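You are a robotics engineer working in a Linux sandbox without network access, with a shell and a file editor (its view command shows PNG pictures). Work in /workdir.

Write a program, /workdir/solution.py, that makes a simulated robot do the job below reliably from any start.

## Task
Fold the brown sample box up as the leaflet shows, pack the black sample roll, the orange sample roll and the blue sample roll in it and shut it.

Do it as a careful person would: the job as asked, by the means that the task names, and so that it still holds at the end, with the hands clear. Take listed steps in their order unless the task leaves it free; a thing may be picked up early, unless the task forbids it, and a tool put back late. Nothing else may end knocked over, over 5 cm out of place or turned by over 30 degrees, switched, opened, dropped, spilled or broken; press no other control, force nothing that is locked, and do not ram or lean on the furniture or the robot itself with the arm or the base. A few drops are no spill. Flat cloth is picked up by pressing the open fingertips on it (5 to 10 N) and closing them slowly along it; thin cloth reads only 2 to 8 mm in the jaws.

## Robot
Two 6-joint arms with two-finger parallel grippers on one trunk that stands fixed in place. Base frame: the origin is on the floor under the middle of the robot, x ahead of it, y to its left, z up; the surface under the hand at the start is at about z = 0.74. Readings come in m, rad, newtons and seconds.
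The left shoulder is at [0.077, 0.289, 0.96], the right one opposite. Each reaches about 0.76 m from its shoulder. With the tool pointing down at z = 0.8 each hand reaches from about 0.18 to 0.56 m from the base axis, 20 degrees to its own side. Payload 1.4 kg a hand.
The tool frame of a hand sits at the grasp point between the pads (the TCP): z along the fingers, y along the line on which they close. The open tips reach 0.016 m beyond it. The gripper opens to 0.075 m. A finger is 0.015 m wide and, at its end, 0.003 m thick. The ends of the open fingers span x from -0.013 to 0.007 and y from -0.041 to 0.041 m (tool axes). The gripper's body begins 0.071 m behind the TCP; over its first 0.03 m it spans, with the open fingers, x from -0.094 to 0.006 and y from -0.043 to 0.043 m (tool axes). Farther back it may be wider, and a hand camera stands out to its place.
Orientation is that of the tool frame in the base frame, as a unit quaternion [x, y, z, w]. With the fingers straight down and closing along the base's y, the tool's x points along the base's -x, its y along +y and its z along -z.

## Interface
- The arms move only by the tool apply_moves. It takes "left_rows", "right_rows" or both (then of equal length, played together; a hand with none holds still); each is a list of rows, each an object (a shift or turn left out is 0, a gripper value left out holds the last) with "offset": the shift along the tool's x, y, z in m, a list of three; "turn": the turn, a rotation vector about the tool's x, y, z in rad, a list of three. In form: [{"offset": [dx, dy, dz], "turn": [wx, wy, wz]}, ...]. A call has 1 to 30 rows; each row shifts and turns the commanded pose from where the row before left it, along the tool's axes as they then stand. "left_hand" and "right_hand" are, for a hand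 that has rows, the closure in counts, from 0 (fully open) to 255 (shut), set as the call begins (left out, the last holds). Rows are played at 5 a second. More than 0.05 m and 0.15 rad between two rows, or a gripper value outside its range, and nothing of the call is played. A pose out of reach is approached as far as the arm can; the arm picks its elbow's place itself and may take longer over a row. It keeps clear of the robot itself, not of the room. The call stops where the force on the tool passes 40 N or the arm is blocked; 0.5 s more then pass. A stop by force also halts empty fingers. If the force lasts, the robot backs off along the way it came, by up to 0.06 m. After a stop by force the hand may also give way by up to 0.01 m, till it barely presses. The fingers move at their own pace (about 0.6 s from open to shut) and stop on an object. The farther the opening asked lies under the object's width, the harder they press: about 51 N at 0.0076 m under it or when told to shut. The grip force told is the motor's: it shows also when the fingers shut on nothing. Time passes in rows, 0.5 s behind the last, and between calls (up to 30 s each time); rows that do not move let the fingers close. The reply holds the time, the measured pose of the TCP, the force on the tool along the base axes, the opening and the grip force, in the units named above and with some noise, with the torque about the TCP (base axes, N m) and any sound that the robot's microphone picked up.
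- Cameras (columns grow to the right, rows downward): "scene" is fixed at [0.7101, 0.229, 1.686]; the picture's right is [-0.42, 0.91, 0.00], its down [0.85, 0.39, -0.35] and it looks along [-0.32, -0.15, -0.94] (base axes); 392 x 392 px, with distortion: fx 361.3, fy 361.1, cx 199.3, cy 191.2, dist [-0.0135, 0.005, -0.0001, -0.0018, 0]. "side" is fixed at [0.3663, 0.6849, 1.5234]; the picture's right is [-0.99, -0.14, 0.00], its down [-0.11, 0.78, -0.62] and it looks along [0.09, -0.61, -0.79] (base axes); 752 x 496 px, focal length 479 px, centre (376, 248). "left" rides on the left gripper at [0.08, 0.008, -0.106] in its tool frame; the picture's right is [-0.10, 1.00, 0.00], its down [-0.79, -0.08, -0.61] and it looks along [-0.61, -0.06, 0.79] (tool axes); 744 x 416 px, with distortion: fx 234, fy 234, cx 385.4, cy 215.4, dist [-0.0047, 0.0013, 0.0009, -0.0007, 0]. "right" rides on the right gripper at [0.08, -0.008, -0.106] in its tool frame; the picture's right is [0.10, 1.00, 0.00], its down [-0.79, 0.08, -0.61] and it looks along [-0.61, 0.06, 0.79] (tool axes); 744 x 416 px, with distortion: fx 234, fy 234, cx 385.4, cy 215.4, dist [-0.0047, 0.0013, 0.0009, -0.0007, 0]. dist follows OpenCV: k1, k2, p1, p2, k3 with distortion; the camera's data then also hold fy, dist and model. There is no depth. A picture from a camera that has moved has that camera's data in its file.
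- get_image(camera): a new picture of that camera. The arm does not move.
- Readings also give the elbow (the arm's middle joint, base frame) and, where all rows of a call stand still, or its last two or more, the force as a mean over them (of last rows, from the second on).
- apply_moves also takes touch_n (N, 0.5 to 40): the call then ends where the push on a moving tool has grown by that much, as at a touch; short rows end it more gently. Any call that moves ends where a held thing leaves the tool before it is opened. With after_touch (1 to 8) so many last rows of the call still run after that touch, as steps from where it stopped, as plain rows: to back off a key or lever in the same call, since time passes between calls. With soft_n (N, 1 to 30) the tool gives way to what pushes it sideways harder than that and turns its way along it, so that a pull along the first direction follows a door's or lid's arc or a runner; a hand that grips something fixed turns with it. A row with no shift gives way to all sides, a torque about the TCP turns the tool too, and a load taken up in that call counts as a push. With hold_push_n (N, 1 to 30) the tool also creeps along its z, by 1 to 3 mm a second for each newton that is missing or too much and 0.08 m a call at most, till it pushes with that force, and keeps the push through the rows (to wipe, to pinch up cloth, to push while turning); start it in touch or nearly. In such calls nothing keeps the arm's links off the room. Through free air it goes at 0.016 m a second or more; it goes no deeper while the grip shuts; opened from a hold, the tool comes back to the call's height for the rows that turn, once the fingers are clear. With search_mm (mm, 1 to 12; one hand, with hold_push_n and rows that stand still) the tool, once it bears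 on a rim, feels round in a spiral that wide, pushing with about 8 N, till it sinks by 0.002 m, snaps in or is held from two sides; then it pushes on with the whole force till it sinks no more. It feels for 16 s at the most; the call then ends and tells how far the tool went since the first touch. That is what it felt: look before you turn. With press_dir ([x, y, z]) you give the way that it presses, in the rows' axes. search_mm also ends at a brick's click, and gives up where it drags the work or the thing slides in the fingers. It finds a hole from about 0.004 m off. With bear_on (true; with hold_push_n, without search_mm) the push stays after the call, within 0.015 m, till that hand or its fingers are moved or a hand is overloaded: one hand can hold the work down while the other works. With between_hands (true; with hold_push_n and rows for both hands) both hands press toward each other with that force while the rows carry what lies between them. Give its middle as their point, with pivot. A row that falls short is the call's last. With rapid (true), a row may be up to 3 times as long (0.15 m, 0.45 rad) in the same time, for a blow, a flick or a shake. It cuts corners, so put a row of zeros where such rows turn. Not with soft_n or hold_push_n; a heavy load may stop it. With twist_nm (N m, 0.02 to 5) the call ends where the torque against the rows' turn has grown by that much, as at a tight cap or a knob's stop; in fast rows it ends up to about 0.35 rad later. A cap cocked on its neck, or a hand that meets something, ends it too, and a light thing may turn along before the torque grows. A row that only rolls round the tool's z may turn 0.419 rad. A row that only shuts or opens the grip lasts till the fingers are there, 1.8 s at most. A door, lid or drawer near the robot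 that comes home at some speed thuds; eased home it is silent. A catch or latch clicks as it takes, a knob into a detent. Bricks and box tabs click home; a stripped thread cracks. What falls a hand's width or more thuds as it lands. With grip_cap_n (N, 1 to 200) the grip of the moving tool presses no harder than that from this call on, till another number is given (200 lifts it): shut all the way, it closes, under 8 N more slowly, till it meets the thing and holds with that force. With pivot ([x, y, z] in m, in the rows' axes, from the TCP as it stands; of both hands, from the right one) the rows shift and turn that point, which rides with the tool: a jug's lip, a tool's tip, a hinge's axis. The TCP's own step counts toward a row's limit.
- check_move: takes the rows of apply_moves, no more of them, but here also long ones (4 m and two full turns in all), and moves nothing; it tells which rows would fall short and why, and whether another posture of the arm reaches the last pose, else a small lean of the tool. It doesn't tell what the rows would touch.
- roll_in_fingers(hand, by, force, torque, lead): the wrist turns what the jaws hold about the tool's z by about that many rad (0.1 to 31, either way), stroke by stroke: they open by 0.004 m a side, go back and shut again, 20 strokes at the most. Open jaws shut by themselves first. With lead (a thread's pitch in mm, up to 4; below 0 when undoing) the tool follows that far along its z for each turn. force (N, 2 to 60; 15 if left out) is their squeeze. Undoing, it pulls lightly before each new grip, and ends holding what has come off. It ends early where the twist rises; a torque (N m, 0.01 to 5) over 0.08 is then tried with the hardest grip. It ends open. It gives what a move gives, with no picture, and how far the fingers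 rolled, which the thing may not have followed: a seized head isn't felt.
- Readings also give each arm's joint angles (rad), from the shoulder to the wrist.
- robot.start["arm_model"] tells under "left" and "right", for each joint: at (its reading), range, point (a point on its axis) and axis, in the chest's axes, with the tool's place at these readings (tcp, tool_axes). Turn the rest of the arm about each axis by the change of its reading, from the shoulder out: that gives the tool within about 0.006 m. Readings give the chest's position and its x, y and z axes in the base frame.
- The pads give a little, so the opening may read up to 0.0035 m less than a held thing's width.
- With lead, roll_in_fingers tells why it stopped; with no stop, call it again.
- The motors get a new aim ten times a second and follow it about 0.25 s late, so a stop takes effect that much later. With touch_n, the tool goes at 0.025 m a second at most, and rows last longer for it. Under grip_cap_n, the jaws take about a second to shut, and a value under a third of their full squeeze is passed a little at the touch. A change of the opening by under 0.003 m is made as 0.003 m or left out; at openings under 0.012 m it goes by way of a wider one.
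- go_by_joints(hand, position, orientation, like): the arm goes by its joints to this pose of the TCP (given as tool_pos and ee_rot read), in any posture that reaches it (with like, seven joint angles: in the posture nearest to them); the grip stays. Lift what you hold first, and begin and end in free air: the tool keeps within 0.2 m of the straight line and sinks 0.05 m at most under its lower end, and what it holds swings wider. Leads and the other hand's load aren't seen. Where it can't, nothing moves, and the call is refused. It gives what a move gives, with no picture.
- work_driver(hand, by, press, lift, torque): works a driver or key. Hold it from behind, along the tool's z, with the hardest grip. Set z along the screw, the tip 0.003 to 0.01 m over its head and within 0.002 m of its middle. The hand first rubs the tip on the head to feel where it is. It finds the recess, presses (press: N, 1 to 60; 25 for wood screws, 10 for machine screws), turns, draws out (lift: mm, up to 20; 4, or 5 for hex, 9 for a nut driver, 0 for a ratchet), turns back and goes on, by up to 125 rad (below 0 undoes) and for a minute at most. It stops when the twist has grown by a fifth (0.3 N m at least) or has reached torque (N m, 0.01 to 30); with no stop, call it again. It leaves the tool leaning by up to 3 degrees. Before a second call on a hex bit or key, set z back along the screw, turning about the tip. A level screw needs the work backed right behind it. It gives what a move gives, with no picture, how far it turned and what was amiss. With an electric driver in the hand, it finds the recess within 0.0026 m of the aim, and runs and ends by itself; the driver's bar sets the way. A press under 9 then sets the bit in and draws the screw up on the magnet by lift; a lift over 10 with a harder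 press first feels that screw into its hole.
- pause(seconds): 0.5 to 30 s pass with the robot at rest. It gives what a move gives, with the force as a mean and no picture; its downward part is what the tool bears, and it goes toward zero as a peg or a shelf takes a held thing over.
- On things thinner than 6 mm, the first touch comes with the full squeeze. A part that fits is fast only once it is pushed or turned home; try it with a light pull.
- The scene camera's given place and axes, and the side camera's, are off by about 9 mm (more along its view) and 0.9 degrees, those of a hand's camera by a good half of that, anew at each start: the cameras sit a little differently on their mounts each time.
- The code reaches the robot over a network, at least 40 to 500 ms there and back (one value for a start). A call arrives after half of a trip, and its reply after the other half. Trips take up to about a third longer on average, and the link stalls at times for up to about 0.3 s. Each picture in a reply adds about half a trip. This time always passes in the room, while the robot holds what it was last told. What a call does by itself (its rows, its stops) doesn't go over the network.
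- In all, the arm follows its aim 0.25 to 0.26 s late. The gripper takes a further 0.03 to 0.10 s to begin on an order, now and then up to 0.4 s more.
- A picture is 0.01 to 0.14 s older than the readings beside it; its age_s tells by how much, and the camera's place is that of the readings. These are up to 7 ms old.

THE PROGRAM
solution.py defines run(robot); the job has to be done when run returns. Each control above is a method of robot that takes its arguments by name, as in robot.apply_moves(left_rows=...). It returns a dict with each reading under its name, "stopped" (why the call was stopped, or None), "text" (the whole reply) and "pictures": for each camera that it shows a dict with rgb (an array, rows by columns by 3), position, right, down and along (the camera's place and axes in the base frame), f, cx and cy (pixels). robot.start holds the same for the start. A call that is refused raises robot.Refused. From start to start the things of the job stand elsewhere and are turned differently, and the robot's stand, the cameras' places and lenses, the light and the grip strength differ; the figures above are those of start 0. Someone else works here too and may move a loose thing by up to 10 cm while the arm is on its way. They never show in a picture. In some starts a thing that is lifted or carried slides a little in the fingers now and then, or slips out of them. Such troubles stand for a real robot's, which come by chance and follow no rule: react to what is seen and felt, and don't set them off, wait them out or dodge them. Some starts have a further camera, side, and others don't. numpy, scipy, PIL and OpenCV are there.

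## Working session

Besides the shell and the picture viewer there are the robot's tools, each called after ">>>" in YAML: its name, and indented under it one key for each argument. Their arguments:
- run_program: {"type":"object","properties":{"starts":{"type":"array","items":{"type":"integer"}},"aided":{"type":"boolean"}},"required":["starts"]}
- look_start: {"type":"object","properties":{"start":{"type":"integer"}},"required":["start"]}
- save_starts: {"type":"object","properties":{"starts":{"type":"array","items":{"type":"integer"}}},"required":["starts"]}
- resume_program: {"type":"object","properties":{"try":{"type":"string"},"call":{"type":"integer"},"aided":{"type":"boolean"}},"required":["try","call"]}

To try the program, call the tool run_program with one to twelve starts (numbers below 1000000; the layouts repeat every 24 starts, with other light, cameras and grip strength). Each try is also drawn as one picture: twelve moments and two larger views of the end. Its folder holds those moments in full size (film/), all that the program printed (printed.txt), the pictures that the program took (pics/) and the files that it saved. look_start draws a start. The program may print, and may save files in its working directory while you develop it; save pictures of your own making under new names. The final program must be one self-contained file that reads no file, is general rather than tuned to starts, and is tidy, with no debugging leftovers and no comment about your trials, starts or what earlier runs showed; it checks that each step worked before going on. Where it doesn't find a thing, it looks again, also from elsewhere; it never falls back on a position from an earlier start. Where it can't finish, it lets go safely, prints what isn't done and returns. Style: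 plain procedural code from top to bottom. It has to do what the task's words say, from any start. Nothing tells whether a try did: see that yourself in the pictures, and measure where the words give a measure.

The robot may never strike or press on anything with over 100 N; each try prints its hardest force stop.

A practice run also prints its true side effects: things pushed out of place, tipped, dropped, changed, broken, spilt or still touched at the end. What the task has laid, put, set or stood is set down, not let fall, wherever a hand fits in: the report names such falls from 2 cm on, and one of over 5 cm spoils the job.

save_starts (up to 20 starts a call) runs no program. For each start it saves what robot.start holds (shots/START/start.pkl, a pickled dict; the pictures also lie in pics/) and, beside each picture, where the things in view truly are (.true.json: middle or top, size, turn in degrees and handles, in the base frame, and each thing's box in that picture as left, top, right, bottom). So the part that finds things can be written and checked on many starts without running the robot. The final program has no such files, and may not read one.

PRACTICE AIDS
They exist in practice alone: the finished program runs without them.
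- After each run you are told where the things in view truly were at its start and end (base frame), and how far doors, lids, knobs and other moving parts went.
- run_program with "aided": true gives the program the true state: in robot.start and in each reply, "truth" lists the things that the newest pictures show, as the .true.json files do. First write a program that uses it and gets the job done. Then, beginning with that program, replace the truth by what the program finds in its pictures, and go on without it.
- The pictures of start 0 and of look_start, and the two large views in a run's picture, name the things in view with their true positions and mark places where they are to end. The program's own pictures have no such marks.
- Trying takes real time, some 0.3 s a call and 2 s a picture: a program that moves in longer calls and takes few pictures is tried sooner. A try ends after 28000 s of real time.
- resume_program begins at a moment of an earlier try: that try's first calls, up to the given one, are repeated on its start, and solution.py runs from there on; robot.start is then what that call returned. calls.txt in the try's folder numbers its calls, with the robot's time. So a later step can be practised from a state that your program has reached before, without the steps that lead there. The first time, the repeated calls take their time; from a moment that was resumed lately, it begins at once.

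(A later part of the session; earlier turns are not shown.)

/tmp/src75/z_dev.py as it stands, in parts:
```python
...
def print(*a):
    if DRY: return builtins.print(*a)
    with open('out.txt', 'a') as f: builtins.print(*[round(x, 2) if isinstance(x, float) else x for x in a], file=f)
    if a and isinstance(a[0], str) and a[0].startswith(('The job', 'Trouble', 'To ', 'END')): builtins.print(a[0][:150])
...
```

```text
truly, at the end (base frame, m): brown sample box middle [0.426, 0.01, 0.741], turned 10.0 degrees; black sample roll middle [0.421, 0.041, 0.755], turned 108.0 degrees; brown sample box inside top [0.426, 0.011, 0.743], turned 10.0 degrees; orange sample roll middle [0.453, -0.022, 0.755], turned 18.0 degrees; blue sample roll middle [0.394, -0.03, 0.755], turned -157.0 degrees; brown sample box left back ear middle [0.352, 0.081, 0.761], turned to 89.2 degrees (shut 90.0, open 0.0); brown sample box left front ear middle [0.384, -0.083, 0.761], turned to 89.5 degrees (shut 90.0, open 0.0); brown sample box back wall middle [0.411, 0.096, 0.761], turned to 86.5 degrees (shut 90.0, open 0.0); brown sample box wall top middle [0.441, -0.073, 0.78], turned to 80.8 degrees (shut 90.0, open 0.0); brown sample box right back ear middle [0.47, 0.103, 0.76], turned to 89.2 degrees (shut 90.0, open 0.0); brown sample box front wall middle [0.442, -0.076, 0.761], turned to 89.3 degrees (shut 90.0, open 0.0); brown sample box lid flap middle [0.44, -0.064, 0.77], turned to 87.0 degrees (shut 90.0, open 0.0); brown sample box inner wall middle [0.441, -0.069, 0.762], turned to 98.0 degrees (shut 90.0, open 0.0); brown sample box left side middle [0.346, -0.005, 0.761], turned to 89.2 degrees (shut 90.0, open 0.0); brown sample box left lid wing middle [0.35, 0.0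, 0.768], turned to 91.9 degrees (shut 90.0, open 0.0); brown sample box right front ear middle [0.498, -0.062, 0.76], turned to 89.5 degrees (shut 90.0, open 0.0)
truly, parts that move: brown sample box left side turns from 90 (shut) to 0 (open) degrees: 0 at the start, 0 to 145.8 on the way, 89.2 at the end; brown sample box left front ear turns from 90 (shut) to 0 (open) degrees: 0 at the start, -22.8 to 144.1 on the way, 89.5 at the end; brown sample box inner wall turns from 90 (shut) to 0 (open) degrees: 0 at the start, 0 to 109.7 on the way, 98 at the end; brown sample box left back ear turns from 90 (shut) to 0 (open) degrees: 0 at the start, -23.3 to 150.6 on the way, 89.2 at the end; brown sample box wall top turns from 90 (shut) to 0 (open) degrees: 0 at the start, 0 to 98.5 on the way, 80.8 at the end; brown sample box front wall turns from 90 (shut) to 0 (open) degrees: -0 at the start, -1.7 to 90.8 on the way, 89.3 at the end; brown sample box right front ear turns from 90 (shut) to 0 (open) degrees: 0 at the start, -30 to 143.8 on the way, 89.5 at the end; brown sample box back wall turns from 90 (shut) to 0 (open) degrees: -0 at the start, -1.8 to 90.7 on the way, 86.5 at the end

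start 104: the program ran to its end; ended at 1349 s after 646 calls; force stops 0; side effects: none; picture: runs/075_start104/film.png
truly, at the start (base frame, m): brown sample box middle [0.438, 0.066, 0.741], turned 10.0 degrees; black sample roll middle [0.431, -0.226, 0.752], turned 157.0 degrees; brown sample box inside top [0.437, 0.067, 0.743], turned 10.0 degrees; orange sample roll middle [0.631, -0.077, 0.752], turned -24.0 degrees; blue sample roll middle [0.539, -0.205, 0.752], turned -5.0 degrees; brown sample box left side middle [0.338, 0.049, 0.741], turned to 0.0 degrees (shut 90.0, open 0.0); brown sample box left back ear middle [0.321, 0.153, 0.741], turned to 0.0 degrees (shut 90.0, open 0.0); brown sample box back wall middle [0.42, 0.17, 0.741], turned to -0.0 degrees (shut 90.0, open 0.0); brown sample box left front ear middle [0.357, -0.056, 0.741], turned to 0.0 degrees (shut 90.0, open 0.0); brown sample box left lid wing middle [0.313, 0.257, 0.741], turned to 0.0 degrees (shut 90.0, open 0.0); brown sample box front wall middle [0.455, -0.038, 0.741], turned to -0.0 degrees (shut 90.0, open 0.0); brown sample box wall top middle [0.459, -0.061, 0.741], turned to 0.0 degrees (shut 90.0, open 0.0); brown sample box lid middle [0.403, 0.269, 0.741], turned to 0.0 degrees (shut 90.0, open 0.0); brown sample box right side middle [0.537, 0.083, 0.741], turned to 0.0 degrees (shut 90.0, open 0.0); brown sample box inner wall middle [0.463, -0.082, 0.741], turned to 0.0 degrees (shut 90.0, open 0.0); brown sample box right back ear middle [0.519, 0.186, 0.741], turned to 0.0 degrees (shut 90.0, open 0.0)
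truly, at the end (base frame, m): brown sample box middle [0.427, 0.022, 0.741], turned 8.0 degrees; brown sample box inside top [0.427, 0.024, 0.743], turned 8.0 degrees; orange sample roll middle [0.453, -0.01, 0.755], turned -52.0 degrees; blue sample roll middle [0.399, -0.015, 0.755], turned 8.0 degrees; brown sample box left back ear middle [0.356, 0.096, 0.76], turned to 89.6 degrees (shut 90.0, open 0.0); brown sample box back wall middle [0.415, 0.108, 0.761], turned to 88.4 degrees (shut 90.0, open 0.0); brown sample box left front ear middle [0.381, -0.069, 0.76], turned to 89.5 degrees (shut 90.0, open 0.0); brown sample box right back ear middle [0.474, 0.113, 0.761], turned to 89.4 degrees (shut 90.0, open 0.0); brown sample box wall top middle [0.439, -0.061, 0.78], turned to 80.5 degrees (shut 90.0, open 0.0); brown sample box front wall middle [0.439, -0.064, 0.761], turned to 89.3 degrees (shut 90.0, open 0.0); brown sample box inner wall middle [0.438, -0.057, 0.762], turned to 98.3 degrees (shut 90.0, open 0.0); brown sample box lid flap middle [0.438, -0.053, 0.758], turned to 86.0 degrees (shut 90.0, open 0.0); brown sample box left lid wing middle [0.35, 0.015, 0.762], turned to 90.8 degrees (shut 90.0, open 0.0); brown sample box lid middle [0.426, 0.028, 0.776], turned to 93.9 degrees (shut 90.0, open 0.0); brown sample box left side middle [0.346, 0.01, 0.761], turned to 89.7 degrees (shut 90.0, open 0.0); brown sample box right front ear middle [0.496, -0.052, 0.761], turned to 89.5 degrees (shut 90.0, open 0.0)
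truly, parts that move: brown sample box left side turns from 90 (shut) to 0 (open) degrees: 0 at the start, 0 to 148.2 on the way, 89.7 at the end; brown sample box left back ear turns from 90 (shut) to 0 (open) degrees: 0 at the start, -29.1 to 152 on the way, 89.6 at the end; brown sample box back wall turns from 90 (shut) to 0 (open) degrees: -0 at the start, -0 to 88.4 on the way, 88.4 at the end; brown sample box left front ear turns from 90 (shut) to 0 (open) degrees: 0 at the start, -28.3 to 145.1 on the way, 89.5 at the end; brown sample box left lid wing turns from 90 (shut) to 0 (open) degrees: 0 at the start, 0 to 151.7 on the way, 90.8 at the end; brown sample box front wall turns from 90 (shut) to 0 (open) degrees: -0 at the start, -2.2 to 90.8 on the way, 89.3 at the end; brown sample box wall top turns from 90 (shut) to 0 (open) degrees: 0 at the start, 0 to 98.4 on the way, 80.5 at the end; brown sample box lid turns from 90 (shut) to 0 (open) degrees: 0 at the start, -1.7 to 93.9 on the way, 93.9 at the end

start 105: the program ran to its end; ended at 1591 s after 807 calls; force stops 0; side effects: none; picture: runs/075_start105/film.png
truly, at the start (base frame, m): brown sample box middle [0.455, 0.127, 0.741], turned -16.0 degrees; black sample roll middle [0.492, -0.212, 0.752], turned -70.0 degrees; brown sample box inside top [0.455, 0.129, 0.743], turned -16.0 degrees; orange sample roll middle [0.443, -0.119, 0.752], turned 0.0 degrees; blue sample roll middle [0.344, -0.157, 0.752], turned 34.0 degrees; brown sample box left front ear middle [0.329, 0.051, 0.741], turned to 0.0 degrees (shut 90.0, open 0.0); brown sample box inner wall middle [0.414, -0.017, 0.741], turned to 0.0 degrees (shut 90.0, open 0.0); brown sample box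 left side middle [0.358, 0.154, 0.741], turned to 0.0 degrees (shut 90.0, open 0.0); brown sample box wall top middle [0.42, 0.004, 0.741], turned to 0.0 degrees (shut 90.0, open 0.0); brown sample box front wall middle [0.426, 0.025, 0.741], turned to -0.0 degrees (shut 90.0, open 0.0); brown sample box right front ear middle [0.523, -0.002, 0.741], turned to 0.0 degrees (shut 90.0, open 0.0); brown sample box left back ear middle [0.386, 0.255, 0.741], turned to 0.0 degrees (shut 90.0, open 0.0); brown sample box back wall middle [0.483, 0.229, 0.741], turned to -0.0 degrees (shut 90.0, open 0.0); brown sample box right side middle [0.552, 0.1, 0.741], turned to 0.0 degrees (shut 90.0, open 0.0); brown sample box left lid wing middle [0.423, 0.353, 0.741], turned to 0.0 degrees (shut 90.0, open 0.0); brown sample box right back ear middle [0.579, 0.202, 0.741], turned to 0.0 degrees (shut 90.0, open 0.0)
truly, at the end (base frame, m): brown sample box middle [0.402, -0.009, 0.741], turned 7.0 degrees; black sample roll middle [0.396, 0.024, 0.755], turned -67.0 degrees; brown sample box inside top [0.402, -0.007, 0.743], turned 7.0 degrees; orange sample roll middle [0.452, -0.011, 0.755], turned -19.0 degrees; blue sample roll middle [0.367, -0.048, 0.755], turned 37.0 degrees; brown sample box left front ear middle [0.354, -0.099, 0.761], turned to 89.5 degrees (shut 90.0, open 0.0); brown sample box wall top middle [0.412, -0.092, 0.78], turned to 82.2 degrees (shut 90.0, open 0.0); brown sample box front wall middle [0.412, -0.095, 0.761], turned to 89.2 degrees (shut 90.0, open 0.0); brown sample box inner wall middle [0.412, -0.088, 0.762], turned to 96.6 degrees (shut 90.0, open 0.0); brown sample box lid flap middle [0.411, -0.084, 0.758], turned to 86.9 degrees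 (shut 90.0, open 0.0); brown sample box left back ear middle [0.332, 0.066, 0.761], turned to 91.0 degrees (shut 90.0, open 0.0); brown sample box back wall middle [0.391, 0.077, 0.761], turned to 89.2 degrees (shut 90.0, open 0.0); brown sample box right front ear middle [0.47, -0.085, 0.761], turned to 89.5 degrees (shut 90.0, open 0.0); brown sample box right back ear middle [0.451, 0.081, 0.761], turned to 90.7 degrees (shut 90.0, open 0.0); brown sample box left side middle [0.321, -0.019, 0.761], turned to 89.3 degrees (shut 90.0, open 0.0); brown sample box left lid wing middle [0.325, -0.015, 0.762], turned to 90.4 degrees (shut 90.0, open 0.0)
truly, parts that move: brown sample box left front ear turns from 90 (shut) to 0 (open) degrees: 0 at the start, -21.7 to 144.6 on the way, 89.5 at the end; brown sample box inner wall turns from 90 (shut) to 0 (open) degrees: 0 at the start, 0 to 105.8 on the way, 96.6 at the end; brown sample box left side turns from 90 (shut) to 0 (open) degrees: 0 at the start, 0 to 145.4 on the way, 89.3 at the end; brown sample box wall top turns from 90 (shut) to 0 (open) degrees: 0 at the start, 0 to 97.8 on the way, 82.2 at the end; brown sample box front wall turns from 90 (shut) to 0 (open) degrees: -0 at the start, -0.1 to 91.4 on the way, 89.2 at the end; brown sample box right front ear turns from 90 (shut) to 0 (open) degrees: 0 at the start, -6.6 to 144.1 on the way, 89.5 at the end; brown sample box left back ear turns from 90 (shut) to 0 (open) degrees: 0 at the start, -22.2 to 151.7 on the way, 91 at the end; brown sample box back wall turns from 90 (shut) to 0 (open) degrees: -0 at the start, -2.3 to 89.2 on the way, 89.2 at the end
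Trouble when trying to fold the lid's wings in: the fingers shut on nothing
To shut the lid did not work at once.

start 106: the program ran to its end; ended at 1258 s after 644 calls; force stops 0; side effects: none; picture: runs/075_start106/film.png
truly, at the start (base frame, m): brown sample box middle [0.504, 0.025, 0.741], turned 19.0 degrees; black sample roll middle [0.631, -0.345, 0.752], turned 149.0 degrees; brown sample box inside top [0.503, 0.026, 0.743], turned 19.0 degrees; orange sample roll middle [0.413, -0.242, 0.752], turned 80.0 degrees; blue sample roll middle [0.574, -0.194, 0.752], turned -18.0 degrees; brown sample box left back ear middle [0.375, 0.091, 0.741], turned to 0.0 degrees (shut 90.0, open 0.0); brown sample box left lid wing middle [0.349, 0.192, 0.741], turned to 0.0 degrees (shut 90.0, open 0.0); brown sample box left side middle [0.409, -0.009, 0.741], turned to 0.0 degrees (shut 90.0, open 0.0); brown sample box back wall middle [0.469, 0.125, 0.741], turned to -0.0 degrees (shut 90.0, open 0.0); brown sample box lid middle [0.436, 0.219, 0.741], turned to 0.0 degrees (shut 90.0, open 0.0); brown sample box left front ear middle [0.445, -0.109, 0.741], turned to 0.0 degrees (shut 90.0, open 0.0); brown sample box lid flap middle [0.404, 0.31, 0.741], turned to 0.0 degrees (shut 90.0, open 0.0); brown sample box right back ear middle [0.564, 0.157, 0.741], turned to 0.0 degrees (shut 90.0, open 0.0); brown sample box right lid wing middle [0.521, 0.252, 0.741], turned to 0.0 degrees (shut 90.0, open 0.0); brown sample box front wall middle [0.539, -0.075, 0.741], turned to -0.0 degrees (shut 90.0, open 0.0); brown sample box right side middle [0.599, 0.058, 0.741], turned to 0.0 degrees (shut 90.0, open 0.0)
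truly, at the end (base frame, m): brown sample box middle [0.428, 0.01, 0.741], turned 11.0 degrees; black sample roll middle [0.415, 0.042, 0.755], turned 171.0 degrees; brown sample box inside top [0.428, 0.012, 0.743], turned 11.0 degrees; blue sample roll middle [0.393, -0.03, 0.755], turned -54.0 degrees; brown sample box left back ear middle [0.353, 0.08, 0.761], turned to 89.2 degrees (shut 90.0, open 0.0); brown sample box left front ear middle [0.387, -0.083, 0.761], turned to 89.5 degrees (shut 90.0, open 0.0); brown sample box back wall middle [0.411, 0.096, 0.761], turned to 86.4 degrees (shut 90.0, open 0.0); brown sample box wall top middle [0.444, -0.072, 0.78], turned to 80.3 degrees (shut 90.0, open 0.0); brown sample box right back ear middle [0.471, 0.103, 0.76], turned to 89.2 degrees (shut 90.0, open 0.0); brown sample box front wall middle [0.445, -0.075, 0.761], turned to 89.3 degrees (shut 90.0, open 0.0); brown sample box lid flap middle [0.443, -0.064, 0.771], turned to 87.2 degrees (shut 90.0, open 0.0); brown sample box inner wall middle [0.444, -0.068, 0.762], turned to 98.5 degrees (shut 90.0, open 0.0); brown sample box left side middle [0.348, -0.006, 0.761], turned to 89.2 degrees (shut 90.0, open 0.0); brown sample box left lid wing middle [0.352, -0.001, 0.768], turned to 91.0 degrees (shut 90.0, open 0.0); brown sample box lid middle [0.427, 0.017, 0.783], turned to 91.3 degrees (shut 90.0, open 0.0); brown sample box right front ear middle [0.501, -0.061, 0.76], turned to 89.5 degrees (shut 90.0, open 0.0)
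truly, parts that move: brown sample box left back ear turns from 90 (shut) to 0 (open) degrees: 0 at the start, -19.5 to 150.8 on the way, 89.2 at the end; brown sample box left lid wing turns from 90 (shut) to 0 (open) degrees: 0 at the start, 0 to 152.1 on the way, 91 at the end; brown sample box left side turns from 90 (shut) to 0 (open) degrees: 0 at the start, 0 to 144.4 on the way, 89.2 at the end; brown sample box back wall turns from 90 (shut) to 0 (open) degrees: -0 at the start, -1.9 to 90.7 on the way, 86.4 at the end; brown sample box lid turns from 90 (shut) to 0 (open) degrees: 0 at the start, -1.8 to 91.7 on the way, 91.3 at the end; brown sample box left front ear turns from 90 (shut) to 0 (open) degrees: 0 at the start, -19.1 to 143.5 on the way, 89.5 at the end; brown sample box lid flap turns from 90 (shut) to 0 (open) degrees: 0 at the start, -11.7 to 136.5 on the way, 87.2 at the end; brown sample box right back ear turns from 90 (shut) to 0 (open) degrees: 0 at the start, -40.4 to 149.9 on the way, 89.2 at the end

start 107: the program ran to its end; ended at 1378 s after 645 calls; force stops 0; side effects: none; picture: runs/075_start107/film.png
truly, at the start (base frame, m): brown sample box middle [0.458, 0.132, 0.741], turned -26.0 degrees; black sample roll middle [0.388, -0.299, 0.752], turned 162.0 degrees; brown sample box inside top [0.459, 0.133, 0.743], turned -26.0 degrees; orange sample roll middle [0.448, -0.158, 0.752], turned -160.0 degrees; blue sample roll middle [0.337, -0.13, 0.752], turned -23.0 degrees; brown sample box left front ear middle [0.321, 0.08, 0.741], turned to 0.0 degrees (shut 90.0, open 0.0); brown sample box left side middle [0.367, 0.176, 0.741], turned to 0.0 degrees (shut 90.0, open 0.0); brown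 sample box front wall middle [0.412, 0.037, 0.741], turned to -0.0 degrees (shut 90.0, open 0.0); brown sample box wall top middle [0.402, 0.017, 0.741], turned to 0.0 degrees (shut 90.0, open 0.0); brown sample box left back ear middle [0.414, 0.27, 0.741], turned to 0.0 degrees (shut 90.0, open 0.0); brown sample box inner wall middle [0.392, -0.003, 0.741], turned to 0.0 degrees (shut 90.0, open 0.0); brown sample box back wall middle [0.504, 0.227, 0.741], turned to -0.0 degrees (shut 90.0, open 0.0); brown sample box right front ear middle [0.501, -0.008, 0.741], turned to 0.0 degrees (shut 90.0, open 0.0); brown sample box right side middle [0.548, 0.088, 0.741], turned to 0.0 degrees (shut 90.0, open 0.0); brown sample box left lid wing middle [0.467, 0.36, 0.741], turned to 0.0 degrees (shut 90.0, open 0.0); brown sample box right back ear middle [0.594, 0.182, 0.741], turned to 0.0 degrees (shut 90.0, open 0.0)
truly, at the end (base frame, m): brown sample box middle [0.401, -0.017, 0.741], turned 8.0 degrees; brown sample box inside top [0.401, -0.015, 0.743], turned 8.0 degrees; orange sample roll middle [0.43, -0.045, 0.755], turned -153.0 degrees; blue sample roll middle [0.368, -0.055, 0.755], turned -19.0 degrees; brown sample box left front ear middle [0.354, -0.107, 0.76], turned to 89.5 degrees (shut 90.0, open 0.0); brown sample box wall top middle [0.412, -0.1, 0.78], turned to 81.6 degrees (shut 90.0, open 0.0); brown sample box front wall middle [0.412, -0.103, 0.761], turned to 89.3 degrees (shut 90.0, open 0.0); brown sample box inner wall middle [0.411, -0.096, 0.762], turned to 97.2 degrees (shut 90.0, open 0.0); brown sample box lid flap middle [0.411, -0.091, 0.767], turned to 86.4 degrees (shut 90.0, open 0.0); brown sample box left back ear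 middle [0.331, 0.058, 0.76], turned to 89.2 degrees (shut 90.0, open 0.0); brown sample box back wall middle [0.389, 0.07, 0.761], turned to 86.6 degrees (shut 90.0, open 0.0); brown sample box right front ear middle [0.469, -0.092, 0.76], turned to 89.5 degrees (shut 90.0, open 0.0); brown sample box left side middle [0.32, -0.027, 0.761], turned to 89.8 degrees (shut 90.0, open 0.0); brown sample box right back ear middle [0.449, 0.074, 0.76], turned to 89.2 degrees (shut 90.0, open 0.0); brown sample box left lid wing middle [0.324, -0.022, 0.766], turned to 91.0 degrees (shut 90.0, open 0.0); brown sample box lid middle [0.4, -0.01, 0.78], turned to 92.7 degrees (shut 90.0, open 0.0)
truly, parts that move: brown sample box left front ear turns from 90 (shut) to 0 (open) degrees: 0 at the start, -28.3 to 144.1 on the way, 89.5 at the end; brown sample box left side turns from 90 (shut) to 0 (open) degrees: 0 at the start, 0 to 148.2 on the way, 89.8 at the end; brown sample box front wall turns from 90 (shut) to 0 (open) degrees: -0 at the start, -2.6 to 90.8 on the way, 89.3 at the end; brown sample box wall top turns from 90 (shut) to 0 (open) degrees: 0 at the start, 0 to 98.4 on the way, 81.6 at the end; brown sample box left back ear turns from 90 (shut) to 0 (open) degrees: 0 at the start, -29 to 150.7 on the way, 89.2 at the end; brown sample box inner wall turns from 90 (shut) to 0 (open) degrees: 0 at the start, 0 to 110.9 on the way, 97.2 at the end; brown sample box back wall turns from 90 (shut) to 0 (open) degrees: -0 at the start, -5.1 to 90.7 on the way, 86.6 at the end; brown sample box right front ear turns from 90 (shut) to 0 (open) degrees: 0 at the start, -27.8 to 144.9 on the way, 89.5 at the end

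start 108: the program ran to its end; ended at 1266 s after 686 calls; force stops 0; side effects: none; picture: runs/075_start108/film.png
truly, at the start (base frame, m): brown sample box middle [0.5, 0.218, 0.741], turned 8.0 degrees; black sample roll middle [0.473, -0.032, 0.752], turned 101.0 degrees; brown sample box inside top [0.5, 0.22, 0.743], turned 8.0 degrees; orange sample roll middle [0.583, -0.149, 0.752], turned -100.0 degrees; blue sample roll middle [0.559, -0.031, 0.752], turned -112.0 degrees; brown sample box left side middle [0.401, 0.204, 0.741], turned to 0.0 degrees (shut 90.0, open 0.0); brown sample box left front ear middle [0.416, 0.098, 0.741], turned to 0.0 degrees (shut 90.0, open 0.0); brown sample box left back ear middle [0.386, 0.308, 0.741], turned to 0.0 degrees (shut 90.0, open 0.0); brown sample box front wall middle [0.515, 0.114, 0.741], turned to -0.0 degrees (shut 90.0, open 0.0); brown sample box back wall middle [0.485, 0.323, 0.741], turned to -0.0 degrees (shut 90.0, open 0.0); brown sample box wall top middle [0.518, 0.091, 0.741], turned to 0.0 degrees (shut 90.0, open 0.0); brown sample box inner wall middle [0.522, 0.07, 0.741], turned to 0.0 degrees (shut 90.0, open 0.0); brown sample box left lid wing middle [0.38, 0.412, 0.741], turned to 0.0 degrees (shut 90.0, open 0.0); brown sample box right side middle [0.6, 0.233, 0.741], turned to 0.0 degrees (shut 90.0, open 0.0); brown sample box lid middle [0.471, 0.423, 0.741], turned to 0.0 degrees (shut 90.0, open 0.0); brown sample box right front ear middle [0.615, 0.127, 0.741], turned to 0.0 degrees (shut 90.0, open 0.0)
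truly, at the end (base frame, m): brown sample box middle [0.429, 0.015, 0.741], turned 9.0 degrees; black sample roll middle [0.422, 0.047, 0.755], turned 125.0 degrees; brown sample box inside top [0.429, 0.017, 0.743], turned 9.0 degrees; orange sample roll middle [0.456, -0.014, 0.755], turned -129.0 degrees; blue sample roll middle [0.397, -0.022, 0.755], turned -103.0 degrees; brown sample box left back ear middle [0.357, 0.088, 0.76], turned to 89.2 degrees (shut 90.0, open 0.0); brown sample box back wall middle [0.415, 0.102, 0.761], turned to 86.6 degrees (shut 90.0, open 0.0); brown sample box left front ear middle [0.385, -0.077, 0.76], turned to 89.5 degrees (shut 90.0, open 0.0); brown sample box right back ear middle [0.475, 0.107, 0.761], turned to 89.2 degrees (shut 90.0, open 0.0); brown sample box wall top middle [0.443, -0.067, 0.78], turned to 81.7 degrees (shut 90.0, open 0.0); brown sample box front wall middle [0.443, -0.071, 0.761], turned to 89.3 degrees (shut 90.0, open 0.0); brown sample box inner wall middle [0.442, -0.064, 0.762], turned to 97.2 degrees (shut 90.0, open 0.0); brown sample box lid flap middle [0.441, -0.059, 0.767], turned to 86.3 degrees (shut 90.0, open 0.0); brown sample box left lid wing middle [0.353, 0.007, 0.766], turned to 90.3 degrees (shut 90.0, open 0.0); brown sample box lid middle [0.428, 0.022, 0.78], turned to 92.7 degrees (shut 90.0, open 0.0); brown sample box left side middle [0.349, 0.002, 0.761], turned to 89.9 degrees (shut 90.0, open 0.0)
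truly, parts that move: brown sample box left side turns from 90 (shut) to 0 (open) degrees: 0 at the start, 0 to 149.3 on the way, 89.9 at the end; brown sample box left front ear turns from 90 (shut) to 0 (open) degrees: 0 at the start, -33.2 to 143.9 on the way, 89.5 at the end; brown sample box left back ear turns from 90 (shut) to 0 (open) degrees: 0 at the start, -33.9 to 150.7 on the way, 89.2 at the end; brown sample box front wall turns from 90 (shut) to 0 (open) degrees: -0 at the start, -4 to 90.8 on the way, 89.3 at the end; brown sample box back wall turns from 90 (shut) to 0 (open) degrees: -0 at the start, -2.4 to 90.7 on the way, 86.6 at the end; brown sample box wall top turns from 90 (shut) to 0 (open) degrees: 0 at the start, 0 to 98.5 on the way, 81.7 at the end; brown sample box inner wall turns from 90 (shut) to 0 (open) degrees: 0 at the start, 0 to 109.7 on the way, 97.2 at the end; brown sample box left lid wing turns from 90 (shut) to 0 (open) degrees: 0 at the start, 0 to 150.9 on the way, 90.3 at the end

start 109: the program ran to its end; ended at 1195 s after 658 calls; force stops 0; side effects: none; picture: runs/075_start109/film.png
truly, at the start (base frame, m): brown sample box middle [0.521, 0.204, 0.741], turned 61.0 degrees; black sample roll middle [0.429, -0.016, 0.752], turned -93.0 degrees; brown sample box inside top [0.52, 0.205, 0.743], turned 61.0 degrees; orange sample roll middle [0.578, -0.138, 0.752], turned -8.0 degrees; blue sample roll middle [0.455, -0.232, 0.752], turned -132.0 degrees; brown sample box left back ear middle [0.38, 0.168, 0.741], turned to 0.0 degrees (shut 90.0, open 0.0); brown sample box left lid wing middle [0.294, 0.227, 0.741], turned to 0.0 degrees (shut 90.0, open 0.0); brown sample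 box back wall middle [0.429, 0.256, 0.741], turned to -0.0 degrees (shut 90.0, open 0.0); brown sample box lid middle [0.341, 0.306, 0.741], turned to -0.0 degrees (shut 90.0, open 0.0); brown sample box left side middle [0.472, 0.117, 0.741], turned to 0.0 degrees (shut 90.0, open 0.0); brown sample box lid flap middle [0.258, 0.353, 0.741], turned to -0.0 degrees (shut 90.0, open 0.0); brown sample box right lid wing middle [0.384, 0.386, 0.741], turned to 0.0 degrees (shut 90.0, open 0.0); brown sample box right back ear middle [0.479, 0.343, 0.741], turned to 0.0 degrees (shut 90.0, open 0.0); brown sample box right side middle [0.57, 0.292, 0.741], turned to 0.0 degrees (shut 90.0, open 0.0); brown sample box left front ear middle [0.565, 0.065, 0.741], turned to 0.0 degrees (shut 90.0, open 0.0); brown sample box front wall middle [0.613, 0.153, 0.741], turned to -0.0 degrees (shut 90.0, open 0.0)
truly, at the end (base frame, m): brown sample box middle [0.424, 0.037, 0.741], turned 10.0 degrees; black sample roll middle [0.414, 0.068, 0.755], turned -67.0 degrees; brown sample box inside top [0.423, 0.038, 0.743], turned 10.0 degrees; orange sample roll middle [0.454, 0.005, 0.755], turned 23.0 degrees; blue sample roll middle [0.393, -0.001, 0.755], turned -119.0 degrees; brown sample box left back ear middle [0.351, 0.109, 0.76], turned to 89.2 degrees (shut 90.0, open 0.0); brown sample box back wall middle [0.409, 0.123, 0.761], turned to 86.7 degrees (shut 90.0, open 0.0); brown sample box right back ear middle [0.469, 0.129, 0.76], turned to 89.2 degrees (shut 90.0, open 0.0); brown sample box left front ear middle [0.381, -0.055, 0.76], turned to 89.5 degrees (shut 90.0, open 0.0); brown sample box lid middle [0.423, 0.044, 0.779], turned to 93.4 degrees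 (shut 90.0, open 0.0); brown sample box left lid wing middle [0.348, 0.028, 0.765], turned to 91.9 degrees (shut 90.0, open 0.0); brown sample box wall top middle [0.438, -0.046, 0.78], turned to 81.1 degrees (shut 90.0, open 0.0); brown sample box left side middle [0.343, 0.023, 0.761], turned to 89.9 degrees (shut 90.0, open 0.0); brown sample box front wall middle [0.438, -0.049, 0.761], turned to 89.3 degrees (shut 90.0, open 0.0); brown sample box inner wall middle [0.437, -0.042, 0.762], turned to 97.7 degrees (shut 90.0, open 0.0); brown sample box lid flap middle [0.436, -0.037, 0.765], turned to 85.8 degrees (shut 90.0, open 0.0)
truly, parts that move: brown sample box left back ear turns from 90 (shut) to 0 (open) degrees: 0 at the start, -27.8 to 150.9 on the way, 89.2 at the end; brown sample box left lid wing turns from 90 (shut) to 0 (open) degrees: 0 at the start, 0 to 153.4 on the way, 91.9 at the end; brown sample box back wall turns from 90 (shut) to 0 (open) degrees: -0 at the start, -1.7 to 86.7 on the way, 86.7 at the end; brown sample box lid turns from 90 (shut) to 0 (open) degrees: -0 at the start, -0.7 to 93.4 on the way, 93.4 at the end; brown sample box left side turns from 90 (shut) to 0 (open) degrees: 0 at the start, 0 to 147.8 on the way, 89.9 at the end; brown sample box lid flap turns from 90 (shut) to 0 (open) degrees: -0 at the start, -12.7 to 131.9 on the way, 85.8 at the end; brown sample box right lid wing turns from 90 (shut) to 0 (open) degrees: 0 at the start, 0 to 153.1 on the way, 91.6 at the end; brown sample box right back ear turns from 90 (shut) to 0 (open) degrees: 0 at the start, -27.8 to 149.9 on the way, 89.2 at the end

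start 110: the program ran to its end; ended at 1382 s after 698 calls; force stops 1, the hardest at 40 N; side effects: none; picture: runs/075_start110/film.png
truly, at the start (base frame, m): brown sample box middle [0.496, 0.073, 0.741], turned 6.0 degrees; black sample roll middle [0.59, -0.169, 0.752], turned 157.0 degrees; brown sample box inside top [0.496, 0.075, 0.743], turned 6.0 degrees; orange sample roll middle [0.405, -0.171, 0.752], turned -105.0 degrees; blue sample roll middle [0.697, -0.119, 0.752], turned -163.0 degrees; brown sample box left back ear middle [0.385, 0.167, 0.741], turned to 0.0 degrees (shut 90.0, open 0.0); brown sample box left side middle [0.396, 0.063, 0.741], turned to 0.0 degrees (shut 90.0, open 0.0); brown sample box left lid wing middle [0.384, 0.272, 0.741], turned to 0.0 degrees (shut 90.0, open 0.0); brown sample box left front ear middle [0.406, -0.043, 0.741], turned to 0.0 degrees (shut 90.0, open 0.0); brown sample box back wall middle [0.485, 0.178, 0.741], turned to -0.0 degrees (shut 90.0, open 0.0); brown sample box lid middle [0.475, 0.278, 0.741], turned to 0.0 degrees (shut 90.0, open 0.0); brown sample box inner wall middle [0.511, -0.077, 0.741], turned to 0.0 degrees (shut 90.0, open 0.0); brown sample box wall top middle [0.508, -0.055, 0.741], turned to 0.0 degrees (shut 90.0, open 0.0); brown sample box front wall middle [0.506, -0.032, 0.741], turned to -0.0 degrees (shut 90.0, open 0.0); brown sample box lid flap middle [0.466, 0.374, 0.741], turned to 0.0 degrees (shut 90.0, open 0.0); brown sample box right back ear middle [0.585, 0.187, 0.741], turned to 0.0 degrees (shut 90.0, open 0.0)
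truly, at the end (base frame, m): brown sample box middle [0.436, -0.029, 0.741], turned 8.0 degrees; black sample roll middle [0.43, 0.007, 0.755], turned 163.0 degrees; brown sample box inside top [0.435, -0.027, 0.743], turned 8.0 degrees; orange sample roll middle [0.469, -0.058, 0.755], turned -73.0 degrees; blue sample roll middle [0.406, -0.064, 0.755], turned -153.0 degrees; brown sample box left front ear middle [0.389, -0.119, 0.76], turned to 89.5 degrees (shut 90.0, open 0.0); brown sample box wall top middle [0.447, -0.112, 0.78], turned to 81.5 degrees (shut 90.0, open 0.0); brown sample box front wall middle [0.447, -0.115, 0.761], turned to 89.3 degrees (shut 90.0, open 0.0); brown sample box inner wall middle [0.446, -0.108, 0.762], turned to 97.3 degrees (shut 90.0, open 0.0); brown sample box lid flap middle [0.446, -0.103, 0.759], turned to 84.2 degrees (shut 90.0, open 0.0); brown sample box left back ear middle [0.365, 0.046, 0.76], turned to 89.5 degrees (shut 90.0, open 0.0); brown sample box left side middle [0.355, -0.04, 0.761], turned to 90.2 degrees (shut 90.0, open 0.0); brown sample box left lid wing middle [0.358, -0.034, 0.762], turned to 88.2 degrees (shut 90.0, open 0.0); brown sample box right front ear middle [0.504, -0.104, 0.76], turned to 89.5 degrees (shut 90.0, open 0.0); brown sample box back wall middle [0.424, 0.058, 0.761], turned to 86.8 degrees (shut 90.0, open 0.0); brown sample box right back ear middle [0.484, 0.062, 0.76], turned to 89.3 degrees (shut 90.0, open 0.0)
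truly, parts that move: brown sample box left back ear turns from 90 (shut) to 0 (open) degrees: 0 at the start, -31.2 to 150 on the way, 89.5 at the end; brown sample box left side turns from 90 (shut) to 0 (open) degrees: 0 at the start, 0 to 148.7 on the way, 90.2 at the end; brown sample box left lid wing turns from 90 (shut) to 0 (open) degrees: 0 at the start, 0 to 147.6 on the way, 88.2 at the end; brown sample box left front ear turns from 90 (shut) to 0 (open) degrees: 0 at the start, -30.6 to 145.2 on the way, 89.5 at the end; brown sample box back wall turns from 90 (shut) to 0 (open) degrees: -0 at the start, -2.1 to 90.7 on the way, 86.8 at the end; brown sample box lid turns from 90 (shut) to 0 (open) degrees: 0 at the start, -0.8 to 95.2 on the way, 95.2 at the end; brown sample box inner wall turns from 90 (shut) to 0 (open) degrees: 0 at the start, 0 to 108.9 on the way, 97.3 at the end; brown sample box wall top turns from 90 (shut) to 0 (open) degrees: 0 at the start, 0 to 98.5 on the way, 81.5 at the end
Trouble when trying to move the rolls out of the way: the black roll is not where it should be
Trouble when trying to move the rolls out of the way: the fingers missed the blue roll
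Trouble when trying to fold the side walls up: stopped in row 3 (left hand): the force on the tool passed its limit at 40 N (the readings are from after the stop); the commanded pose is now the measured one
```

```bash
cd /workdir; cmp solution.py runs/075_start110/solution.py && echo same; python3 - <<'E'
import cv2,glob,numpy as np
A=[];Bs=[]
for s in range(101,111):
    d=f'runs/075_start{s}/'
    f=cv2.imread(d+'film.png')
    L=sorted(glob.glob(d+'pics/*_left.png'))[-1]
    im=cv2.resize(cv2.imread(L)[::-1,::-1],None,fx=.6,fy=.6,interpolation=cv2.INTER_AREA); cv2.putText(im,f'{s} last',(3,18),0,0.6,(0,0,255),2); A.append(im)
    R=sorted(glob.glob(d+'pics/*_right.png'))[-2:]
    im=cv2.resize(cv2.imread(R[0])[::-1,::-1],None,fx=.6,fy=.6,interpolation=cv2.INTER_AREA); cv2.putText(im,f'{s} {R[0][-13:]}',(3,18),0,0.6,(0,0,255),2); Bs.append(im)
g=lambda I:np.vstack([np.hstack((I+[0*I[0]]*2)[i:i+3]) for i in range(0,10,3)])
cv2.imwrite('v/a.png',g(A)); cv2.imwrite('v/b.png',g(Bs))
E
```

```text
same
```

View /workdir/v/a.png

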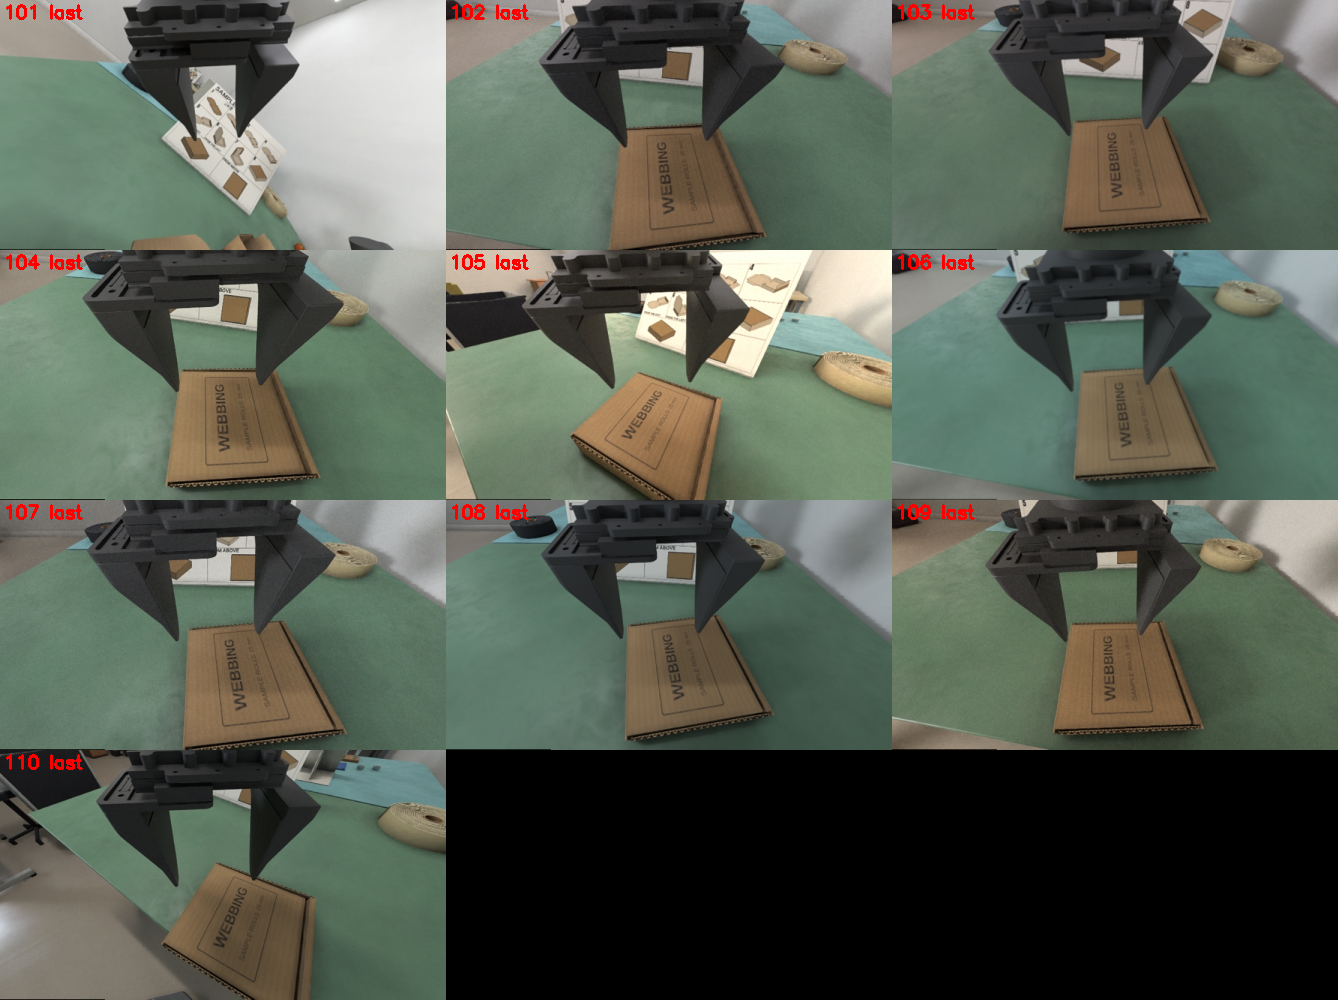

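View /workdir/v/b.png

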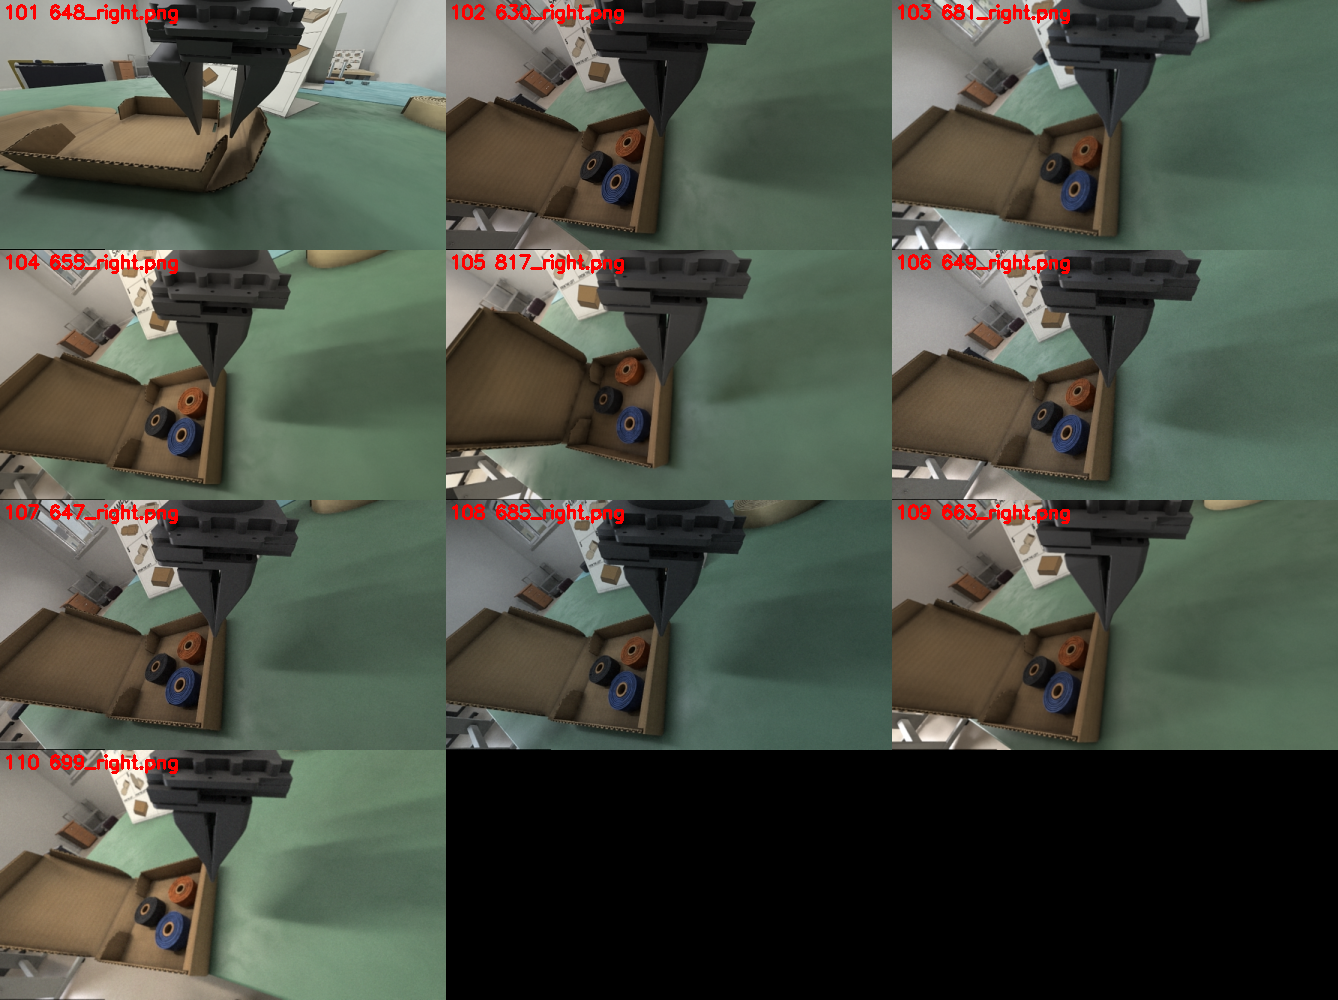

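```bash
cd /workdir && cmp solution.py runs/075_start110/solution.py && echo IDENTICAL; wc -l solution.py; python3 -c "import ast;ast.parse(open('solution.py').read());print('parses')"; grep -nE "open\(|pickle|np\.load|imread|imwrite|truth|\.save\(" solution.py | head -20; for d in runs/075_start*; do echo "== $d"; tail -n 3 $d/printed.txt; done
```

```text
IDENTICAL
2160 solution.py
parses
800:    """The turn by a slant about a point. A hand's slant is how much more it leans by the readings than in truth."""
== runs/075_start101
Trouble when trying to raise the back wall: the box is not where it should be
Trouble when trying to raise the back wall: the box is not where it should be
The job is not done: I could not raise the back wall, nor any step after that.
== runs/075_start102
== runs/075_start103
== runs/075_start104
== runs/075_start105
Trouble when trying to fold the lid's wings in: the fingers shut on nothing
To shut the lid did not work at once.
== runs/075_start106
== runs/075_start107
== runs/075_start108
== runs/075_start109
== runs/075_start110
Trouble when trying to move the rolls out of the way: the black roll is not where it should be
Trouble when trying to move the rolls out of the way: the fingers missed the blue roll
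Trouble when trying to fold the side walls up: stopped in row 3 (left hand): the force on the tool passed its limit at 40 N (the readings are from after the stop); the commanded pose is now the measured one
```

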